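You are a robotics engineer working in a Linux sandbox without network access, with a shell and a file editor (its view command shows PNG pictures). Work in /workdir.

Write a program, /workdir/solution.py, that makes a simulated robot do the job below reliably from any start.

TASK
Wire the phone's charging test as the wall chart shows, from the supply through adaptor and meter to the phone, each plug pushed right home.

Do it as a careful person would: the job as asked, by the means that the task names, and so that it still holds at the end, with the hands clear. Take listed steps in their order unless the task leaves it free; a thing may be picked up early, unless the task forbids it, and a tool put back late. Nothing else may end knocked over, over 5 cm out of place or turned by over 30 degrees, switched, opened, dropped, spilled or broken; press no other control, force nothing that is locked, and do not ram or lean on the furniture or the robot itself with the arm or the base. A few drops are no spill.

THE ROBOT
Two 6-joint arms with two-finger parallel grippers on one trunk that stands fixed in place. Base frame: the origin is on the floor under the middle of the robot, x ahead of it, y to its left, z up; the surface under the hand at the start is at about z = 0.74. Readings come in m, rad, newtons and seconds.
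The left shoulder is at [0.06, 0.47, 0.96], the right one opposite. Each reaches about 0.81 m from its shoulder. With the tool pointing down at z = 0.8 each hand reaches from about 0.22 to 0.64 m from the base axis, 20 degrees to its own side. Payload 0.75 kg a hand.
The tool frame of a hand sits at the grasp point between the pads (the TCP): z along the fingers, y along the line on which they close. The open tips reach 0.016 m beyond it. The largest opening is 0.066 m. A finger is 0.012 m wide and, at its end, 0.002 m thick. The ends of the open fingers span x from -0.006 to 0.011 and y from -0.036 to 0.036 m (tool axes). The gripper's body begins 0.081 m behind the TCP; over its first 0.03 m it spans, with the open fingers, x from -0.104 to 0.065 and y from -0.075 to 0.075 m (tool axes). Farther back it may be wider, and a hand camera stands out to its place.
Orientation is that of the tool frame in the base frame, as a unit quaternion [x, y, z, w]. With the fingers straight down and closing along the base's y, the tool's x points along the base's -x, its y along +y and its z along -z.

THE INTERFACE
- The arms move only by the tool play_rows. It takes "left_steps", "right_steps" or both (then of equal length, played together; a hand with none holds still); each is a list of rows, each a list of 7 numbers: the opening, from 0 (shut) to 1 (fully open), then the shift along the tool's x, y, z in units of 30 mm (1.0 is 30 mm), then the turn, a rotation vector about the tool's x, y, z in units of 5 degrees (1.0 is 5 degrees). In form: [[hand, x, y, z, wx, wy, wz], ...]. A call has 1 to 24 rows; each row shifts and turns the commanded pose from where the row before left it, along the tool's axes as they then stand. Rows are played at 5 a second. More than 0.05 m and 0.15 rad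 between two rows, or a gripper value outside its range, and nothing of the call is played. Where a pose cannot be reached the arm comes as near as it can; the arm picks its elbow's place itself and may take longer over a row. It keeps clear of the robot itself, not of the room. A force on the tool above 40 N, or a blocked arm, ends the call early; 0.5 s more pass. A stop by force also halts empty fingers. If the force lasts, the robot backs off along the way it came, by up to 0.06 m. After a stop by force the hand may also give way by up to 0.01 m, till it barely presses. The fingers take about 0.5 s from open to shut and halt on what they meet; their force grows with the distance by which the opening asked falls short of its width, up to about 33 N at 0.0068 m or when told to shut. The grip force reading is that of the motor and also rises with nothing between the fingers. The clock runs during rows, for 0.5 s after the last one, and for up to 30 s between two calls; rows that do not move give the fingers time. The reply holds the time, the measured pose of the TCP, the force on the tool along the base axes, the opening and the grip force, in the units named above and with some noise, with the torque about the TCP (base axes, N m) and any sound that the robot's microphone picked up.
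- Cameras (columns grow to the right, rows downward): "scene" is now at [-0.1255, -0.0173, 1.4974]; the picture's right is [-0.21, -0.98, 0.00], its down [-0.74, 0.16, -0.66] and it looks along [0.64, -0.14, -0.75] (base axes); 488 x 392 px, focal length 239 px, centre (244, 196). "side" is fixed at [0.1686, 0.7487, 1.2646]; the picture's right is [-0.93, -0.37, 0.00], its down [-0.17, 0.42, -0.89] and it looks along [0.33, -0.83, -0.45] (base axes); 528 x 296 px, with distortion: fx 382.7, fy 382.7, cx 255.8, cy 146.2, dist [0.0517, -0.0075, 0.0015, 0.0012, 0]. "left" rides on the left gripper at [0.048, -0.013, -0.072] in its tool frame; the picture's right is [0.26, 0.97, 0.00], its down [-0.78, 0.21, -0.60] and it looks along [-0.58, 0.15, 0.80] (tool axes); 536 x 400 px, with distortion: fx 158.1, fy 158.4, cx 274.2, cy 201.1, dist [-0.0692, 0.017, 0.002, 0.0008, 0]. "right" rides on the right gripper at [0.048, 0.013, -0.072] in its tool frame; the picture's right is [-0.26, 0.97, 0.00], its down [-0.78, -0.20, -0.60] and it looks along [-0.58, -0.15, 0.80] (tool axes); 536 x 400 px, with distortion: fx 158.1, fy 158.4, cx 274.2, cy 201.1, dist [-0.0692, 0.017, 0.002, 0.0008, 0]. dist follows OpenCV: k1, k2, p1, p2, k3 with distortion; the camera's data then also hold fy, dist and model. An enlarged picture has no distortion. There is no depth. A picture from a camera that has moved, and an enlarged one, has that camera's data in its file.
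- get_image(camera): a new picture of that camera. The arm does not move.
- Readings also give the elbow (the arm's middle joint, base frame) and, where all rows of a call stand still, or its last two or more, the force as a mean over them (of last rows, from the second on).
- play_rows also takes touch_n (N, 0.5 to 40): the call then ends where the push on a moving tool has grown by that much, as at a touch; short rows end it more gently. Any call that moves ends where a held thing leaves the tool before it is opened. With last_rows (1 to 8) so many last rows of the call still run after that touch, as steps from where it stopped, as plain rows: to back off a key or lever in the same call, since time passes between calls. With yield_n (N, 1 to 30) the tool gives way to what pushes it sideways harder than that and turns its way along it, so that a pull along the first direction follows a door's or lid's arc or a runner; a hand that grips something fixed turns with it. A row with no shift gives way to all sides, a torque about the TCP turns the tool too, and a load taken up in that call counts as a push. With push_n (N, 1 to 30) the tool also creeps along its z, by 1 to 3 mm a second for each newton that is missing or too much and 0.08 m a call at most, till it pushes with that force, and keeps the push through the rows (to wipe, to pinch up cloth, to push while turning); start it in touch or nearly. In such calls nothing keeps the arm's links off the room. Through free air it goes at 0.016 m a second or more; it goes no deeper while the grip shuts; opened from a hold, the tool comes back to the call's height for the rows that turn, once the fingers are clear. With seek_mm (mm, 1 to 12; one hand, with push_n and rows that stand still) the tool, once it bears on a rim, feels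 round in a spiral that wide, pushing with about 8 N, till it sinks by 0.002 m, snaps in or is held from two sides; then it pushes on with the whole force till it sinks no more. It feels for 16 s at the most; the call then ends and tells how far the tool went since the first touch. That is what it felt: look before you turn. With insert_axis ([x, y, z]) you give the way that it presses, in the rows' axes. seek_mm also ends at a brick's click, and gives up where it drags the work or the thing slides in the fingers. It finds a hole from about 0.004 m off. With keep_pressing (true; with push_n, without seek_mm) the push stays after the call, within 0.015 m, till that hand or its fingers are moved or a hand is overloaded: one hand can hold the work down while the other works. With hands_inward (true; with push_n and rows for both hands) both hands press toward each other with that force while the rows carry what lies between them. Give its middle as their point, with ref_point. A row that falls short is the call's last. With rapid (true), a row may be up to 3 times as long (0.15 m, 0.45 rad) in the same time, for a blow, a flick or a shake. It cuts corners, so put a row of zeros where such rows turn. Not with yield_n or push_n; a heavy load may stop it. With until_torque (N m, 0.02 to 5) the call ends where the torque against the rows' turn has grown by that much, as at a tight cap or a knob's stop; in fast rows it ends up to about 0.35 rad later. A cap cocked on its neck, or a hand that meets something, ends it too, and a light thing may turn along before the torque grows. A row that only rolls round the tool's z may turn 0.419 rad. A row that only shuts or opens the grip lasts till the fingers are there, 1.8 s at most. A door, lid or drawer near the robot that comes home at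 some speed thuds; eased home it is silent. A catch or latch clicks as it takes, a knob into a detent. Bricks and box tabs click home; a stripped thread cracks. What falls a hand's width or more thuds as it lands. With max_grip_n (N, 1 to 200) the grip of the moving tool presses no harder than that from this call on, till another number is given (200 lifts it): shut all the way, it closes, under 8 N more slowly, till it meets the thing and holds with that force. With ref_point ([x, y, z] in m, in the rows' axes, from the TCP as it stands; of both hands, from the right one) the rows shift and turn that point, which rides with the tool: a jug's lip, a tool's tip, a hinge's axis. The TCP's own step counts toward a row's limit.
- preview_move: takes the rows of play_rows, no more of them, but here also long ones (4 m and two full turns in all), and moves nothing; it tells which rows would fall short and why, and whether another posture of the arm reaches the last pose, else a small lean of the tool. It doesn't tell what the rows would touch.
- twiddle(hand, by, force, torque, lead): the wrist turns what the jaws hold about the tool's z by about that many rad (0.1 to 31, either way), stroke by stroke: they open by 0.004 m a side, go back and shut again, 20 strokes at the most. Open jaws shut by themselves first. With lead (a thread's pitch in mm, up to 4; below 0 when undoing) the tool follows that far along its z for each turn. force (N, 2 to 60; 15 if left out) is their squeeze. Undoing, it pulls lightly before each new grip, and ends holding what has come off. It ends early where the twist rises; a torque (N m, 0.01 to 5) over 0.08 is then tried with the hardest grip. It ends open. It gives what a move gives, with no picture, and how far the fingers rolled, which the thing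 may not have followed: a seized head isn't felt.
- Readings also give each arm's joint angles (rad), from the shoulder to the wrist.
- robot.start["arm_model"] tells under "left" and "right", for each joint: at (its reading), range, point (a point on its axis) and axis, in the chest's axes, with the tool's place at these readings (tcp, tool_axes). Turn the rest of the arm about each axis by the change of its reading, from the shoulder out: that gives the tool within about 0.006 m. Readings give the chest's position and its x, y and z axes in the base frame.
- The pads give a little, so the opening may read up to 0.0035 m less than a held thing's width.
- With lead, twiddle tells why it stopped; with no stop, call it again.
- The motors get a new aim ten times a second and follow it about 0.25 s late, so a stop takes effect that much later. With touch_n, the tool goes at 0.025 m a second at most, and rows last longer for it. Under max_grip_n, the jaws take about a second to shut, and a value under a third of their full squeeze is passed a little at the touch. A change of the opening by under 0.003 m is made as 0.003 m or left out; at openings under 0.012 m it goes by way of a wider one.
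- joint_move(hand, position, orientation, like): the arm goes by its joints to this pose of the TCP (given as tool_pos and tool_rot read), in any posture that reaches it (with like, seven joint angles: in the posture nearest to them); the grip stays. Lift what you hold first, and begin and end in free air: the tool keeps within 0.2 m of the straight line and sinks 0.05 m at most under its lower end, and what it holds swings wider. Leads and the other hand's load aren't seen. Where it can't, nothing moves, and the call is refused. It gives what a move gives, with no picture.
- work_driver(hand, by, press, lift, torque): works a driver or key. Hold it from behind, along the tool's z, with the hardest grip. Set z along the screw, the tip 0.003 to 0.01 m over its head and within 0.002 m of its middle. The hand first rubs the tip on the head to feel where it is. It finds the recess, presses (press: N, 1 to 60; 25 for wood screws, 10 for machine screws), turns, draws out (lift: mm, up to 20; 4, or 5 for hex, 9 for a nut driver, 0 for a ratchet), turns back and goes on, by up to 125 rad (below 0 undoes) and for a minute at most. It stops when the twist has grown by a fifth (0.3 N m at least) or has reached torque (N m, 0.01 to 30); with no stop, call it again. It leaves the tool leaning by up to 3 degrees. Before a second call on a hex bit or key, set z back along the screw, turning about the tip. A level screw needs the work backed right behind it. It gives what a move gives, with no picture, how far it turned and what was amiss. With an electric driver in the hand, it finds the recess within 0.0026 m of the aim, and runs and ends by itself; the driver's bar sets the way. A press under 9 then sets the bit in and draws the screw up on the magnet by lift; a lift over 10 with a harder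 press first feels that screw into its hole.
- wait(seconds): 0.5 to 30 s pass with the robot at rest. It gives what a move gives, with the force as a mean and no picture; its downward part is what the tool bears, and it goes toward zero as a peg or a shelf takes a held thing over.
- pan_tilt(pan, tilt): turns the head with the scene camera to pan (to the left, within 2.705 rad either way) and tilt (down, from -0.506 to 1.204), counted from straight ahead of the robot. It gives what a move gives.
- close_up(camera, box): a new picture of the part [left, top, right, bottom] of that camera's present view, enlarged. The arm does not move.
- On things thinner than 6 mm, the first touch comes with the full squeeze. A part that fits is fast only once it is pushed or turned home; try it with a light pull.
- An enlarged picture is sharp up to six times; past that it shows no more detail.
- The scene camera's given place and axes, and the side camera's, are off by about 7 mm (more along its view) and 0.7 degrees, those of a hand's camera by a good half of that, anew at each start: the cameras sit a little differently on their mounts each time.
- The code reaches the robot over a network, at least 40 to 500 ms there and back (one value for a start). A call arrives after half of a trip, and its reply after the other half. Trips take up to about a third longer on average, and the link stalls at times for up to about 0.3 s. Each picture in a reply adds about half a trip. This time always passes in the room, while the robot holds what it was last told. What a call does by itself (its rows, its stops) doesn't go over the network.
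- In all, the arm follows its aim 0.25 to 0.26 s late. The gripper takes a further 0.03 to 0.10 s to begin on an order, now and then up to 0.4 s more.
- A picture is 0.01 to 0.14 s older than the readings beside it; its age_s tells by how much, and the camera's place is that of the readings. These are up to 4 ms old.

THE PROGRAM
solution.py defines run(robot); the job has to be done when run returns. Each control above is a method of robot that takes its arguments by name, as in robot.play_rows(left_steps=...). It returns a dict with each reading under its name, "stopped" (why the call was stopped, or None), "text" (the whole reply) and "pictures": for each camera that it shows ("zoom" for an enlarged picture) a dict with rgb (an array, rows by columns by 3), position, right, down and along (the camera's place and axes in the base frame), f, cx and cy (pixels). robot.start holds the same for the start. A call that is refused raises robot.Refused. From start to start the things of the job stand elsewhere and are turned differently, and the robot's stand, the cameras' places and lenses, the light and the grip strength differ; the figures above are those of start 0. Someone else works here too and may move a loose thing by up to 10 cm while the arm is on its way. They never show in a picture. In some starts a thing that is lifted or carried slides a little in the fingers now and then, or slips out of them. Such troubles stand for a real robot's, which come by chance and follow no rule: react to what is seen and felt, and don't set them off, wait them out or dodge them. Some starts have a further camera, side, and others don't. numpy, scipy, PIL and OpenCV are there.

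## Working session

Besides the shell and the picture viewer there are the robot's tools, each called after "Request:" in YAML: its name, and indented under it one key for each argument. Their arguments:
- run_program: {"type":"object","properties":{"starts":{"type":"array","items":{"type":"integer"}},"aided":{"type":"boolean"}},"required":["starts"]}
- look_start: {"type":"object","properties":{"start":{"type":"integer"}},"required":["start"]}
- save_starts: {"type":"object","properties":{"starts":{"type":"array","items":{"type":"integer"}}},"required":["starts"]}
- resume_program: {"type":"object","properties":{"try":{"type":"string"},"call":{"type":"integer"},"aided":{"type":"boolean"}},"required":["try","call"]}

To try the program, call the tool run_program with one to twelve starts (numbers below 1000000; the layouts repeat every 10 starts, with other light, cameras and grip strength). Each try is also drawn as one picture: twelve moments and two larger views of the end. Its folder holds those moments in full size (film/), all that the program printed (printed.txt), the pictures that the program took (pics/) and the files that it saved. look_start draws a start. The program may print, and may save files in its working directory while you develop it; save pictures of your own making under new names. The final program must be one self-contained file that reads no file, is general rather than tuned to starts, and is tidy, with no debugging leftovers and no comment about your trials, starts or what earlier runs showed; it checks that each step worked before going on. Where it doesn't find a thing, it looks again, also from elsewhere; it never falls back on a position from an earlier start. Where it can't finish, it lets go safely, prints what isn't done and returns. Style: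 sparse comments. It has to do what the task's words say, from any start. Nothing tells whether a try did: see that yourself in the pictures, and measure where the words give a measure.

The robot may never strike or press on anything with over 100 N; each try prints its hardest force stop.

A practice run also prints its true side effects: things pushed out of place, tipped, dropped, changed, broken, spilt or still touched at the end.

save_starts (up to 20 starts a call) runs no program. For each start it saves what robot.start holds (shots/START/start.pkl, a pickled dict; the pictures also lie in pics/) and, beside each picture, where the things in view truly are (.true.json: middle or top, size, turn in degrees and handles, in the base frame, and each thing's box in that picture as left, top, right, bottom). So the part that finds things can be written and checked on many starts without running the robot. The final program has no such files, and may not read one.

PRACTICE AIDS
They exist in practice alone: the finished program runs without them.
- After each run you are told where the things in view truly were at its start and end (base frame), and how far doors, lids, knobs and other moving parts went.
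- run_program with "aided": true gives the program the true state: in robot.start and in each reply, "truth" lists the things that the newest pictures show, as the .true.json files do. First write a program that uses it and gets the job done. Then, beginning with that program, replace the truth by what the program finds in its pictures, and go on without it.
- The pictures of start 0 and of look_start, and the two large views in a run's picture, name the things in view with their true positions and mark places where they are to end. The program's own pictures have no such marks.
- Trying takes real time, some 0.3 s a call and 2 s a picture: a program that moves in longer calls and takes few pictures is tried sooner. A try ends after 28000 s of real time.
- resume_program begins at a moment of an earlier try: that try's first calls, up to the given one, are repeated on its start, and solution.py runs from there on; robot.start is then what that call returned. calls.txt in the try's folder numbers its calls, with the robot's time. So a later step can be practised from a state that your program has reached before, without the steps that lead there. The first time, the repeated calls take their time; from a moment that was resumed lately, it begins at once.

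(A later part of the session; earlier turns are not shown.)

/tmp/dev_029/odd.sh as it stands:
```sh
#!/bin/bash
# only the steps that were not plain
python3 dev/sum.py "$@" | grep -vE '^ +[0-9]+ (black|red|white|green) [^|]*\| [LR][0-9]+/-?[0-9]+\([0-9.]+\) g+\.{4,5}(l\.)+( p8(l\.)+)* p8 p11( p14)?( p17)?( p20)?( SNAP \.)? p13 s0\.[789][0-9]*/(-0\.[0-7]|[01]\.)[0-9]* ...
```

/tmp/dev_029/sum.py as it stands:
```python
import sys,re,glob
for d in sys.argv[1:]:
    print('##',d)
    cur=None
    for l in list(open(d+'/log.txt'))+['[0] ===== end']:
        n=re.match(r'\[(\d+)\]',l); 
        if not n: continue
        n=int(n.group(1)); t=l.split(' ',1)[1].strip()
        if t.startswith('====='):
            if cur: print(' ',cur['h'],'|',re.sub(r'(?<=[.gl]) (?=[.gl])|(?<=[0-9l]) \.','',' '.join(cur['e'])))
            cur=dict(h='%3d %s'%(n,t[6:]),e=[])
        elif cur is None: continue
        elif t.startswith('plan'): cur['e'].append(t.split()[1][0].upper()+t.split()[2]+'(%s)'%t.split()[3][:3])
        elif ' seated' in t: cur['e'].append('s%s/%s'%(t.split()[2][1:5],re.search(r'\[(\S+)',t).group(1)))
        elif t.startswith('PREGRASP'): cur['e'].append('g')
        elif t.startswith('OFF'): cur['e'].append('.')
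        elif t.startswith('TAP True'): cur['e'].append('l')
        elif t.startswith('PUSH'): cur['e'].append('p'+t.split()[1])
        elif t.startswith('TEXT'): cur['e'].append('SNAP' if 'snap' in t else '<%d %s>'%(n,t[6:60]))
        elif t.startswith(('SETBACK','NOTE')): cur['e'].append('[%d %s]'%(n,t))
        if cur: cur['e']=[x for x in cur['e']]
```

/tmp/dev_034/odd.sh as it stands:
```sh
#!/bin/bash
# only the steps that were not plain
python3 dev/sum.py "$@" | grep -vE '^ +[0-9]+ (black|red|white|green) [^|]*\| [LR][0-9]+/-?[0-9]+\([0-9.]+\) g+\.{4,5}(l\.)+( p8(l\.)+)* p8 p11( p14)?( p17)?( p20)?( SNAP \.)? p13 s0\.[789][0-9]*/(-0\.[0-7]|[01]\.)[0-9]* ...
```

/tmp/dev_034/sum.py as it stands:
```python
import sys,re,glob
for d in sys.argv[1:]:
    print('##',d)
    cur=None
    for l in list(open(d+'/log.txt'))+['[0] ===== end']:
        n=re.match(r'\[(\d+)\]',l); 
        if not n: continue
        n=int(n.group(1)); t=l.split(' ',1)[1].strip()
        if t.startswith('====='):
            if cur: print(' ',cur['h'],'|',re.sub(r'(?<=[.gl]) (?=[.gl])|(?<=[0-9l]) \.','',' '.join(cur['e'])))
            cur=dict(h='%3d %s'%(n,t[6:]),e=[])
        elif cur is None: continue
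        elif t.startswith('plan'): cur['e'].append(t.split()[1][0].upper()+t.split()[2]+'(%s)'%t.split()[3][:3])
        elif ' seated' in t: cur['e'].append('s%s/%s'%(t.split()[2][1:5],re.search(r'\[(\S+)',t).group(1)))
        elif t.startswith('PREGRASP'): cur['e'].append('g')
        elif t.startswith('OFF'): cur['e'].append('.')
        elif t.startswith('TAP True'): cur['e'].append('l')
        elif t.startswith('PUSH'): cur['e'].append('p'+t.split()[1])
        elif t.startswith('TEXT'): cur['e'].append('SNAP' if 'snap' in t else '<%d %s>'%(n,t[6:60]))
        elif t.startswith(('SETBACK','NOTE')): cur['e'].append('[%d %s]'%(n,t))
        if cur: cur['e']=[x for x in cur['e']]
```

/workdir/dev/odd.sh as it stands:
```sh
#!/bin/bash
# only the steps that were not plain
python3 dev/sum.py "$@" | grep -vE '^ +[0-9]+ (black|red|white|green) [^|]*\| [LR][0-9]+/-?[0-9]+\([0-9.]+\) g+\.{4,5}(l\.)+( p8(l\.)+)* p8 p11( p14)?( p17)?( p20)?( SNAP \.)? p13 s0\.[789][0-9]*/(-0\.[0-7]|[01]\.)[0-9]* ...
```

Request:
run_program:
  starts: [81,83,84,82,90,100,95,50,54,64,70,91]

```text
start 81: the program ran to its end; ended at 548 s after 351 calls; force stops 0; side effects: none; picture: runs/038_start81/film.png
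truly, at the start (base frame, m): black lead middle [0.273, 0.124, 0.743]; black test plug middle [0.392, 0.148, 0.745], turned -98.0 degrees; black test plug middle [0.381, 0.069, 0.745], turned -98.0 degrees; red lead middle [0.361, -0.029, 0.743]; red test plug middle [0.464, 0.036, 0.745], turned -76.0 degrees; red test plug middle [0.483, -0.041, 0.745], turned -76.0 degrees; white lead middle [0.325, -0.245, 0.742]; white wide plug middle [0.424, -0.179, 0.744], turned -76.0 degrees; white narrow plug middle [0.443, -0.257, 0.744], turned -76.0 degrees; green lead middle [0.322, -0.383, 0.742]; green wide plug middle [0.43, -0.335, 0.744], turned -85.0 degrees; green narrow plug middle [0.436, -0.414, 0.744], turned -85.0 degrees; purple lens cloth middle [0.543, 0.39, 0.754], its own corners [[0.569, 0.424, 0.741], [0.53, 0.504, 0.741], [0.405, 0.4, 0.757], [0.523, 0.339, 0.741]], 44% lying open
truly, at the end (base frame, m): black lead middle [0.416, 0.123, 0.785]; black test plug middle [0.519, 0.192, 0.782], turned -90.0 degrees; black test plug middle [0.519, 0.03, 0.782], turned -90.0 degrees; red lead middle [0.411, 0.064, 0.761]; red test plug middle [0.519, 0.142, 0.782], turned -90.0 degrees; red test plug middle [0.519, -0.018, 0.782], turned -90.0 degrees; white lead middle [0.41, -0.127, 0.762]; white wide plug middle [0.518, -0.073, 0.782], turned -90.0 degrees; white narrow plug middle [0.517, -0.188, 0.782], turned -90.0 degrees; green lead middle [0.411, -0.312, 0.761]; green wide plug middle [0.518, -0.247, 0.782], turned -90.0 degrees; green narrow plug middle [0.517, -0.382, 0.782], turned -90.0 degrees
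All eight plugs are home.

start 83: the program ran to its end; ended at 960 s after 567 calls; force stops 0; side effects: none; picture: runs/038_start83/film.png
truly, at the start (base frame, m): black lead middle [0.251, 0.127, 0.743]; black test plug middle [0.329, 0.22, 0.745], turned -59.0 degrees; black test plug middle [0.37, 0.152, 0.745], turned -59.0 degrees; red lead middle [0.341, 0.048, 0.744]; red test plug middle [0.443, 0.117, 0.745], turned -75.0 degrees; red test plug middle [0.463, 0.039, 0.745], turned -75.0 degrees; white lead middle [0.27, -0.028, 0.743]; white wide plug middle [0.388, -0.023, 0.745], turned -107.0 degrees; white narrow plug middle [0.364, -0.099, 0.744], turned -108.0 degrees; green lead middle [0.365, -0.314, 0.742]; green wide plug middle [0.473, -0.266, 0.744], turned -86.0 degrees; green narrow plug middle [0.479, -0.346, 0.744], turned -86.0 degrees
truly, at the end (base frame, m): black lead middle [0.432, 0.218, 0.762]; black test plug middle [0.519, 0.13, 0.782], turned -91.0 degrees; black test plug middle [0.519, 0.293, 0.782], turned -90.0 degrees; red lead middle [0.411, 0.162, 0.76]; red test plug middle [0.519, 0.243, 0.782], turned -90.0 degrees; red test plug middle [0.519, 0.083, 0.782], turned -90.0 degrees; white lead middle [0.41, -0.03, 0.762]; white wide plug middle [0.518, 0.028, 0.782], turned -90.0 degrees; white narrow plug middle [0.517, -0.087, 0.782], turned -90.0 degrees; green lead middle [0.411, -0.212, 0.761]; green wide plug middle [0.518, -0.148, 0.782], turned -90.0 degrees; green narrow plug middle [0.517, -0.282, 0.782], turned -90.0 degrees
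white wide plug into adaptor OUT: the red cord is in the way
white wide plug into adaptor OUT: the fingers have not closed on the cord
white wide plug into adaptor OUT: the red cord is in the way
white wide plug into adaptor OUT: the red cord is in the way
white wide plug into adaptor OUT: the red cord is in the way
All eight plugs are home.

start 84: the program ran to its end; ended at 666 s after 410 calls; force stops 0; side effects: none; picture: runs/038_start84/film.png
truly, at the start (base frame, m): black lead middle [0.281, 0.27, 0.743]; black test plug middle [0.402, 0.276, 0.745], turned -106.0 degrees; black test plug middle [0.38, 0.199, 0.746], turned -106.0 degrees; red lead middle [0.382, 0.18, 0.743]; red test plug middle [0.494, 0.244, 0.745], turned -110.0 degrees; red test plug middle [0.466, 0.169, 0.745], turned -110.0 degrees; white lead middle [0.327, -0.005, 0.742]; white wide plug middle [0.44, -0.041, 0.744], turned -127.0 degrees; white narrow plug middle [0.391, -0.104, 0.744], turned -127.0 degrees; green lead middle [0.326, -0.286, 0.742]; green wide plug middle [0.441, -0.256, 0.744], turned -95.0 degrees; green narrow plug middle [0.433, -0.335, 0.744], turned -95.0 degrees
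truly, at the end (base frame, m): black lead middle [0.423, 0.179, 0.764]; black test plug middle [0.519, 0.293, 0.782], turned -90.0 degrees; black test plug middle [0.519, 0.13, 0.782], turned -90.0 degrees; red lead middle [0.423, 0.143, 0.76]; red test plug middle [0.519, 0.243, 0.782], turned -90.0 degrees; red test plug middle [0.519, 0.083, 0.782], turned -91.0 degrees; white lead middle [0.41, -0.027, 0.761]; white wide plug middle [0.518, 0.028, 0.782], turned -90.0 degrees; white narrow plug middle [0.517, -0.087, 0.782], turned -90.0 degrees; green lead middle [0.411, -0.212, 0.761]; green wide plug middle [0.518, -0.147, 0.782], turned -90.0 degrees; green narrow plug middle [0.517, -0.282, 0.782], turned -90.0 degrees
black test plug into adaptor -: the red cord is in the way
black test plug into adaptor -: the red cord is in the way
All eight plugs are home.

start 82: the program ran to its end; ended at 655 s after 392 calls; force stops 0; side effects: none; picture: runs/038_start82/film.png
truly, at the start (base frame, m): black lead middle [0.316, 0.26, 0.743]; black test plug middle [0.417, 0.329, 0.745], turned -74.0 degrees; black test plug middle [0.437, 0.252, 0.745], turned -77.0 degrees; red lead middle [0.319, 0.166, 0.744]; red test plug middle [0.441, 0.178, 0.745], turned -102.0 degrees; red test plug middle [0.42, 0.1, 0.745], turned -108.0 degrees; white lead middle [0.371, 0.063, 0.742]; white wide plug middle [0.489, 0.074, 0.744], turned -103.0 degrees; white narrow plug middle [0.468, -0.003, 0.744], turned -104.0 degrees; green lead middle [0.38, -0.149, 0.742]; green wide plug middle [0.486, -0.097, 0.744], turned -84.0 degrees; green narrow plug middle [0.494, -0.177, 0.744], turned -84.0 degrees
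truly, at the end (base frame, m): black lead middle [0.411, 0.313, 0.761]; black test plug middle [0.519, 0.393, 0.782], turned -90.0 degrees; black test plug middle [0.519, 0.23, 0.782], turned -90.0 degrees; red lead middle [0.41, 0.264, 0.762]; red test plug middle [0.519, 0.343, 0.782], turned -90.0 degrees; red test plug middle [0.519, 0.183, 0.782], turned -90.0 degrees; white lead middle [0.41, 0.073, 0.762]; white wide plug middle [0.517, 0.128, 0.782], turned -90.0 degrees; white narrow plug middle [0.517, 0.013, 0.782], turned -90.0 degrees; green lead middle [0.411, -0.113, 0.761]; green wide plug middle [0.518, -0.047, 0.782], turned -90.0 degrees; green narrow plug middle [0.517, -0.182, 0.782], turned -90.0 degrees; pink polishing cloth middle [0.339, 0.656, 0.758], its own corners [[0.343, 0.576, 0.741], [0.279, 0.67, 0.741], [0.308, 0.767, 0.752], [0.385, 0.603, 0.741]], 38% lying open
red test plug into adaptor +: the white cord is in the way
All eight plugs are home.

start 90: the program ran to its end; ended at 734 s after 421 calls; force stops 0; side effects: none; picture: runs/038_start90/film.png
truly, at the start (base frame, m): black lead middle [0.261, 0.118, 0.744]; black test plug middle [0.349, 0.213, 0.745], turned -56.0 degrees; black test plug middle [0.375, 0.131, 0.745], turned -60.0 degrees; red lead middle [0.298, 0.026, 0.744]; red test plug middle [0.423, 0.025, 0.745], turned -107.0 degrees; red test plug middle [0.391, -0.05, 0.745], turned -112.0 degrees; white lead middle [0.33, -0.081, 0.742]; white wide plug middle [0.448, -0.078, 0.744], turned -108.0 degrees; white narrow plug middle [0.423, -0.153, 0.744], turned -108.0 degrees; green lead middle [0.263, -0.268, 0.742]; green wide plug middle [0.367, -0.212, 0.744],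 turned -82.0 degrees; green narrow plug middle [0.378, -0.292, 0.744], turned -82.0 degrees
truly, at the end (base frame, m): black lead middle [0.361, 0.162, 0.763]; black test plug middle [0.469, 0.242, 0.782], turned -90.0 degrees; black test plug middle [0.469, 0.08, 0.782], turned -90.0 degrees; red lead middle [0.362, 0.119, 0.761]; red test plug middle [0.469, 0.192, 0.782], turned -90.0 degrees; red test plug middle [0.469, 0.032, 0.782], turned -90.0 degrees; white lead middle [0.36, -0.077, 0.761]; white wide plug middle [0.468, -0.023, 0.782], turned -90.0 degrees; white narrow plug middle [0.467, -0.138, 0.782], turned -90.0 degrees; green lead middle [0.361, -0.262, 0.761]; green wide plug middle [0.468, -0.198, 0.782], turned -90.0 degrees; green narrow plug middle [0.467, -0.333, 0.782], turned -90.0 degrees
red test plug into supply +: the plug does not lie well in the fingers
red test plug into adaptor +: the white cord is in the way
All eight plugs are home.

start 100: the program ran to its end; ended at 731 s after 408 calls; force stops 0; side effects: none; picture: runs/038_start100/film.png
truly, at the start (base frame, m): black lead middle [0.261, 0.118, 0.744]; black test plug middle [0.349, 0.213, 0.745], turned -56.0 degrees; black test plug middle [0.375, 0.131, 0.745], turned -60.0 degrees; red lead middle [0.298, 0.026, 0.744]; red test plug middle [0.423, 0.025, 0.745], turned -107.0 degrees; red test plug middle [0.391, -0.05, 0.745], turned -112.0 degrees; white lead middle [0.33, -0.081, 0.742]; white wide plug middle [0.448, -0.078, 0.744], turned -108.0 degrees; white narrow plug middle [0.423, -0.153, 0.744], turned -108.0 degrees; green lead middle [0.263, -0.268, 0.742]; green wide plug middle [0.367, -0.212, 0.744], turned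 -82.0 degrees; green narrow plug middle [0.378, -0.292, 0.744], turned -82.0 degrees
truly, at the end (base frame, m): black lead middle [0.36, 0.161, 0.765]; black test plug middle [0.469, 0.242, 0.782], turned -90.0 degrees; black test plug middle [0.469, 0.08, 0.782], turned -90.0 degrees; red lead middle [0.361, 0.116, 0.762]; red test plug middle [0.469, 0.192, 0.782], turned -90.0 degrees; red test plug middle [0.469, 0.032, 0.782], turned -90.0 degrees; white lead middle [0.36, -0.077, 0.761]; white wide plug middle [0.468, -0.023, 0.782], turned -90.0 degrees; white narrow plug middle [0.467, -0.138, 0.782], turned -90.0 degrees; green lead middle [0.361, -0.262, 0.761]; green wide plug middle [0.468, -0.197, 0.782], turned -90.0 degrees; green narrow plug middle [0.467, -0.332, 0.782], turned -90.0 degrees
black test plug into supply -: the plug has shifted too far in the fingers
red test plug into supply +: the white cord is in the way
All eight plugs are home.

start 95: the program ran to its end; ended at 622 s after 337 calls; force stops 0; side effects: none; picture: runs/038_start95/film.png
truly, at the start (base frame, m): black lead middle [0.254, 0.143, 0.743]; black test plug middle [0.375, 0.16, 0.745], turned -101.0 degrees; black test plug middle [0.359, 0.081, 0.745], turned -101.0 degrees; red lead middle [0.343, 0.041, 0.744]; red test plug middle [0.459, 0.067, 0.745], turned -94.0 degrees; red test plug middle [0.453, -0.013, 0.745], turned -94.0 degrees; white lead middle [0.338, -0.167, 0.743]; white wide plug middle [0.414, -0.075, 0.744], turned -60.0 degrees; white narrow plug middle [0.451, -0.145, 0.744], turned -60.0 degrees; green lead middle [0.386, -0.232, 0.743]; green wide plug middle [0.505, -0.232, 0.744], turned -110.0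 degrees; green narrow plug middle [0.477, -0.307, 0.744], turned -110.0 degrees
truly, at the end (base frame, m): black lead middle [0.411, 0.213, 0.761]; black test plug middle [0.519, 0.293, 0.782], turned -90.0 degrees; black test plug middle [0.519, 0.13, 0.782], turned -90.0 degrees; red lead middle [0.411, 0.167, 0.763]; red test plug middle [0.519, 0.242, 0.782], turned -90.0 degrees; red test plug middle [0.519, 0.083, 0.782], turned -90.0 degrees; white lead middle [0.414, -0.051, 0.76]; white wide plug middle [0.517, 0.027, 0.782], turned -90.0 degrees; white narrow plug middle [0.517, -0.088, 0.782], turned -90.0 degrees; green lead middle [0.421, -0.183, 0.763]; green wide plug middle [0.518, -0.148, 0.782], turned -90.0 degrees; green narrow plug middle [0.517, -0.282, 0.782], turned -90.0 degrees
All eight plugs are home.

start 50: the program ran to its end; ended at 652 s after 416 calls; force stops 0; side effects: none; picture: runs/038_start50/film.png
truly, at the start (base frame, m): black lead middle [0.261, 0.118, 0.744]; black test plug middle [0.349, 0.214, 0.745], turned -56.0 degrees; black test plug middle [0.375, 0.131, 0.745], turned -60.0 degrees; red lead middle [0.298, 0.027, 0.744]; red test plug middle [0.423, 0.025, 0.745], turned -107.0 degrees; red test plug middle [0.391, -0.05, 0.745], turned -112.0 degrees; white lead middle [0.33, -0.081, 0.742]; white wide plug middle [0.448, -0.077, 0.744], turned -108.0 degrees; white narrow plug middle [0.423, -0.153, 0.744], turned -108.0 degrees; green lead middle [0.263, -0.268, 0.742]; green wide plug middle [0.367, -0.212, 0.744], turned -82.0 degrees; green narrow plug middle [0.378, -0.292, 0.744], turned -82.0 degrees; purple lens cloth middle [0.493, 0.44, 0.754], its own corners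 [[0.519, 0.474, 0.741], [0.48, 0.554, 0.741], [0.355, 0.45, 0.757], [0.472, 0.389, 0.741]], 44% lying open
truly, at the end (base frame, m): black lead middle [0.361, 0.161, 0.761]; black test plug middle [0.469, 0.243, 0.782], turned -90.0 degrees; black test plug middle [0.469, 0.08, 0.782], turned -90.0 degrees; red lead middle [0.364, 0.127, 0.771]; red test plug middle [0.469, 0.193, 0.782], turned 90.0 degrees; red test plug middle [0.469, 0.033, 0.782], turned -91.0 degrees; white lead middle [0.36, -0.077, 0.761]; white wide plug middle [0.468, -0.022, 0.782], turned -90.0 degrees; white narrow plug middle [0.467, -0.137, 0.782], turned -90.0 degrees; green lead middle [0.361, -0.262, 0.761]; green wide plug middle [0.468, -0.197, 0.782], turned -90.0 degrees; green narrow plug middle [0.467, -0.332, 0.782], turned -90.0 degrees
red test plug into adaptor +: the white cord is in the way
red test plug into adaptor +: the adaptor is not seen from the hand
All eight plugs are home.

start 54: the program ran to its end; ended at 816 s after 463 calls; force stops 0; side effects: none; picture: runs/038_start54/film.png
truly, at the start (base frame, m): black lead middle [0.281, 0.27, 0.743]; black test plug middle [0.402, 0.275, 0.745], turned -106.0 degrees; black test plug middle [0.38, 0.199, 0.746], turned -106.0 degrees; red lead middle [0.383, 0.18, 0.743]; red test plug middle [0.494, 0.244, 0.745], turned -110.0 degrees; red test plug middle [0.466, 0.168, 0.745], turned -110.0 degrees; white lead middle [0.327, -0.006, 0.742]; white wide plug middle [0.44, -0.042, 0.744], turned -127.0 degrees; white narrow plug middle [0.391, -0.105, 0.744], turned -127.0 degrees; green lead middle [0.326, -0.286, 0.742]; green wide plug middle [0.441, -0.256, 0.744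], turned -95.0 degrees; green narrow plug middle [0.433, -0.336, 0.744], turned -95.0 degrees
truly, at the end (base frame, m): black lead middle [0.423, 0.18, 0.764]; black test plug middle [0.519, 0.292, 0.782], turned -90.0 degrees; black test plug middle [0.519, 0.129, 0.782], turned -90.0 degrees; red lead middle [0.422, 0.145, 0.761]; red test plug middle [0.519, 0.242, 0.782], turned -90.0 degrees; red test plug middle [0.519, 0.082, 0.782], turned -90.0 degrees; white lead middle [0.41, -0.027, 0.761]; white wide plug middle [0.518, 0.028, 0.782], turned -90.0 degrees; white narrow plug middle [0.517, -0.088, 0.782], turned -90.0 degrees; green lead middle [0.411, -0.212, 0.761]; green wide plug middle [0.518, -0.148, 0.782], turned -90.0 degrees; green narrow plug middle [0.517, -0.282, 0.782], turned -90.0 degrees
black test plug into adaptor -: the red cord is in the way
black test plug into adaptor -: the red cord is in the way
red test plug into supply +: the test plug is not where it was
All eight plugs are home.

start 64: the program ran to its end; ended at 693 s after 446 calls; force stops 0; side effects: none; picture: runs/038_start64/film.png
truly, at the start (base frame, m): black lead middle [0.281, 0.27, 0.743]; black test plug middle [0.402, 0.276, 0.745], turned -106.0 degrees; black test plug middle [0.38, 0.199, 0.746], turned -106.0 degrees; red lead middle [0.382, 0.18, 0.743]; red test plug middle [0.494, 0.244, 0.745], turned -110.0 degrees; red test plug middle [0.466, 0.169, 0.745], turned -110.0 degrees; white lead middle [0.327, -0.005, 0.742]; white wide plug middle [0.44, -0.041, 0.744], turned -127.0 degrees; white narrow plug middle [0.391, -0.104, 0.744], turned -127.0 degrees; green lead middle [0.326, -0.286, 0.742]; green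 wide plug middle [0.441, -0.256, 0.744], turned -95.0 degrees; green narrow plug middle [0.433, -0.335, 0.744], turned -95.0 degrees
truly, at the end (base frame, m): black lead middle [0.423, 0.181, 0.763]; black test plug middle [0.519, 0.293, 0.782], turned -90.0 degrees; black test plug middle [0.519, 0.13, 0.782], turned -90.0 degrees; red lead middle [0.424, 0.142, 0.759]; red test plug middle [0.519, 0.243, 0.782], turned -90.0 degrees; red test plug middle [0.519, 0.083, 0.782], turned -91.0 degrees; white lead middle [0.41, -0.026, 0.761]; white wide plug middle [0.517, 0.028, 0.782], turned -90.0 degrees; white narrow plug middle [0.517, -0.087, 0.782], turned -90.0 degrees; green lead middle [0.411, -0.213, 0.761]; green wide plug middle [0.518, -0.147, 0.782], turned -90.0 degrees; green narrow plug middle [0.517, -0.282, 0.782], turned -90.0 degrees; pink polishing cloth middle [0.339, 0.556, 0.758], its own corners [[0.343, 0.476, 0.741], [0.279, 0.57, 0.741], [0.308, 0.667, 0.752], [0.385, 0.503, 0.741]], 38% lying open
black test plug into adaptor -: the red cord is in the way
black test plug into adaptor -: the red cord is in the way
All eight plugs are home.

start 70: the program ran to its end; ended at 665 s after 385 calls; force stops 0; side effects: none; picture: runs/038_start70/film.png
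truly, at the start (base frame, m): black lead middle [0.261, 0.118, 0.744]; black test plug middle [0.349, 0.213, 0.745], turned -56.0 degrees; black test plug middle [0.375, 0.131, 0.745], turned -60.0 degrees; red lead middle [0.298, 0.026, 0.744]; red test plug middle [0.423, 0.025, 0.745], turned -107.0 degrees; red test plug middle [0.391, -0.05, 0.745], turned -112.0 degrees; white lead middle [0.33, -0.081, 0.742]; white wide plug middle [0.448, -0.078, 0.744], turned -108.0 degrees; white narrow plug middle [0.423, -0.153, 0.744], turned -108.0 degrees; green lead middle [0.263, -0.268, 0.742]; green wide plug middle [0.367, -0.212, 0.744], turned -82.0 degrees; green narrow plug middle [0.378, -0.292, 0.744], turned -82.0 degrees
truly, at the end (base frame, m): black lead middle [0.363, 0.155, 0.761]; black test plug middle [0.469, 0.242, 0.782], turned -90.0 degrees; black test plug middle [0.469, 0.08, 0.782], turned -90.0 degrees; red lead middle [0.374, 0.119, 0.766]; red test plug middle [0.469, 0.032, 0.782], turned -90.0 degrees; red test plug middle [0.469, 0.192, 0.782], turned -90.0 degrees; white lead middle [0.36, -0.077, 0.761]; white wide plug middle [0.468, -0.023, 0.782], turned -90.0 degrees; white narrow plug middle [0.467, -0.138, 0.782], turned -90.0 degrees; green lead middle [0.361, -0.262, 0.761]; green wide plug middle [0.468, -0.198, 0.782], turned -90.0 degrees; green narrow plug middle [0.467, -0.332, 0.782], turned -90.0 degrees; pink polishing cloth middle [0.29, 0.506, 0.758], its own corners [[0.293, 0.425, 0.741], [0.229, 0.519, 0.741], [0.258, 0.617, 0.752], [0.335, 0.453, 0.741]], 38% lying open
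red test plug into supply +: the white cord is in the way
All eight plugs are home.

start 91: the program ran to its end; ended at 540 s after 360 calls; force stops 0; side effects: none; picture: runs/038_start91/film.png
truly, at the start (base frame, m): black lead middle [0.273, 0.124, 0.743]; black test plug middle [0.392, 0.148, 0.745], turned -98.0 degrees; black test plug middle [0.381, 0.069, 0.745], turned -98.0 degrees; red lead middle [0.361, -0.029, 0.743]; red test plug middle [0.464, 0.036, 0.745], turned -76.0 degrees; red test plug middle [0.483, -0.041, 0.745], turned -76.0 degrees; white lead middle [0.325, -0.245, 0.742]; white wide plug middle [0.424, -0.179, 0.744], turned -76.0 degrees; white narrow plug middle [0.443, -0.257, 0.744], turned -76.0 degrees; green lead middle [0.322, -0.383, 0.742]; green wide plug middle [0.43, -0.335, 0.744], turned -85.0 degrees; green narrow plug middle [0.436, -0.414, 0.744], turned -85.0 degrees; purple lens cloth middle [0.543, 0.39, 0.754], its own corners [[0.569, 0.424, 0.741], [0.53, 0.504, 0.741], [0.405, 0.4, 0.757], [0.523, 0.339, 0.741]], 44% lying open; pink polishing cloth middle [0.34, 0.456, 0.758], its own corners [[0.343, 0.375, 0.741], [0.279, 0.469, 0.741], [0.308, 0.567, 0.752], [0.385, 0.403, 0.741]], 38% lying open
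truly, at the end (base frame, m): black lead middle [0.419, 0.125, 0.785]; black test plug middle [0.519, 0.192, 0.782], turned -90.0 degrees; black test plug middle [0.519, 0.03, 0.782], turned -90.0 degrees; red lead middle [0.411, 0.064, 0.762]; red test plug middle [0.519, 0.142, 0.782], turned -90.0 degrees; red test plug middle [0.519, -0.017, 0.782], turned -90.0 degrees; white lead middle [0.41, -0.127, 0.761]; white wide plug middle [0.518, -0.073, 0.782], turned -90.0 degrees; white narrow plug middle [0.517, -0.187, 0.782], turned -90.0 degrees; green lead middle [0.411, -0.312, 0.761]; green wide plug middle [0.518, -0.247, 0.782], turned -90.0 degrees; green narrow plug middle [0.517, -0.382, 0.782], turned -90.0 degrees
All eight plugs are home.
```

```bash
cd /workdir && wc -l solution.py dev/p*.py && dev/odd.sh runs/038* | cut -c1-220 | head -150
```

```text
  1870 solution.py
   121 dev/p1_geom.py
   183 dev/p2_fit.py
   300 dev/p3_model.py
   260 dev/p4_arm.py
   160 dev/p5_see.py
   334 dev/p6_hand.py
   436 dev/p7_job.py
    76 dev/p9_dbg.py
    63 dev/pba.py
    20 dev/ph.py
    33 dev/phba.py
    29 dev/phba2.py
    19 dev/pushes.py
  3904 total
## runs/038_start100
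   16 black test supply - | L40/0(0.2) gg. [44 SETBACK the plug has shifted too far in the fingers] s0.40/-6.3
  123 red test supply + | L35/0(0.9) gg [138 SETBACK the white cord is in the way] s0.44/-6.7
  139 red test supply + | Lshift-red-cord(1.0) gg s0.39/-6.0
  325 green wide meter OUT | R40/0(0.2) g....l. p8 SNAP . p13 s0.89/0.077
  359 green narrow phone IN | R40/0(0.2) gg....l. p8l. p8 SNAP . p13 s0.83/0.182
## runs/038_start50
  138 red test adaptor + | Rshift-red-test(0.8) g [151 SETBACK the white cord is in the way] s0.35/-11.7
  152 red test adaptor + | Rshift-white-cord(0.9) g s0.35/-6.7
  173 red test adaptor + | L40/0(1) gg [201 SETBACK the adaptor is not seen from the hand] s0.33/-11.9
## runs/038_start54
   16 black test supply - | L45/0(0.4) gg....l. p8l. p8 p11 p14 p17 p20 p23 SNAP . p13 s0.92/0.699
   67 black test adaptor - | L40/0(0.4) gg [82 SETBACK the red cord is in the way] s0.50/3.38
   83 black test adaptor - | Lshift-black-cord(0.3) g s0.48/-3.26
  104 black test adaptor - | L45/0(0.5) gg [119 SETBACK the red cord is in the way] s0.42/-11.5
  120 black test adaptor - | Lshift-black-cord(0.4) g s0.46/3.46
  141 black test adaptor - | L35/0(2.6) gg....l. p8 p11 p14 SNAP . p13 s0.91/-0.97
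  182 red test supply + | L40/15(0.3) gg....l. p8 p11 p14 p17 p13 s0.86/-5.3
  224 red test supply + | L35/0(0.1) [237 SETBACK the test plug is not where it was] s0.87/-5.1
  238 red test supply + | L45/0(0.0) g. p8 p11 p14 SNAP . p13 s0.84/0.527
## runs/038_start64
   56 black test adaptor - | L40/0(0.4) g [69 SETBACK the red cord is in the way] s0.38/3.9
   70 black test adaptor - | Lshift-black-cord(0.3) gg s0.38/3.9
   93 black test adaptor - | L45/0(2.5) gg [108 SETBACK the red cord is in the way] s0.37/-9.6
  109 black test adaptor - | Lshift-red-cord(0.6) g s0.38/3.9
  255 white wide adaptor OUT | L40/0(1.0) g....l. p8 p11 p14l.l. p8 p11l. p8 p11 SNAP . p13 s0.94/0.081
## runs/038_start70
   94 red test supply + | L35/0(0.9) gg [109 SETBACK the white cord is in the way] s0.49/-6.8
  110 red test supply + | Lshift-red-cord(1.1) gg s0.51/-6.8
## runs/038_start81
## runs/038_start82
  136 red test adaptor + | L40/0(1.2) gg [151 SETBACK the white cord is in the way] s0.40/-9.3
  152 red test adaptor + | Lshift-red-cord(0.8) g s0.39/-9.5
  257 white narrow meter IN | L40/0(1.2) g....l. p8 p11 <288 heard: pop)> l. p8 p11 SNAP . p13 s0.89/0.292
  300 check | s0.90/0.120 s0.85/0.683 s0.88/0.368 s0.88/0.796 s0.92/0.349 s0.89/0.309
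## runs/038_start83
  185 white wide adaptor OUT | L40/15(2.0) gg [200 SETBACK the red cord is in the way] s0.49/-5.8
  201 white wide adaptor OUT | Lshift-white-cord(0.7) g Lshift-white-cord(1.6) g Lshift-white-cord(1.8) g [239 SETBACK the fingers have not closed on the cord] s0.49/-5.5
  240 white wide adaptor OUT | L45/0(3.9) gg [255 SETBACK the red cord is in the way] s0.53/-5.2
  256 white wide adaptor OUT | Lshift-red-cord(1.3) g Lshift-white-cord(1.7) gg Lshift-white-cord(1.8) gg s0.58/-5.3
  307 white wide adaptor OUT | L35/15(2.1) gg [322 SETBACK the red cord is in the way] s0.53/-5.6
  323 white wide adaptor OUT | Lshift-white-cord(0.9) g Lshift-white-cord(1.5) g s0.49/-5.8
  359 white wide adaptor OUT | L40/0(1.9) gg [374 SETBACK the red cord is in the way] s0.53/-6.4
  375 white wide adaptor OUT | Lshift-white-cord(1.6) gg s0.51/-5.5
## runs/038_start84
   54 black test adaptor - | L40/0(0.4) g [67 SETBACK the red cord is in the way] s0.37/-13.8
   68 black test adaptor - | Lshift-black-cord(0.3) g s0.38/-9.0
   90 black test adaptor - | L45/0(2.5) gg [105 SETBACK the red cord is in the way] s0.39/-13.7
  106 black test adaptor - | Lshift-red-cord(0.6) g s0.40/-13.5
## runs/038_start90
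  101 red test supply + | L40/30(1.6) gg [127 SETBACK the plug does not lie well in the fingers] s0.42/-6.5
  168 red test adaptor + | L40/0(1.6) gg [183 SETBACK the white cord is in the way] s0.49/-6.9
  184 red test adaptor + | Lshift-red-cord(1.0) gg s0.48/-7.2
## runs/038_start91
   63 black test adaptor - | L40/15(1) g....l. p8 p11 p14 SNAP . p13 s0.93/-0.91
## runs/038_start95
```

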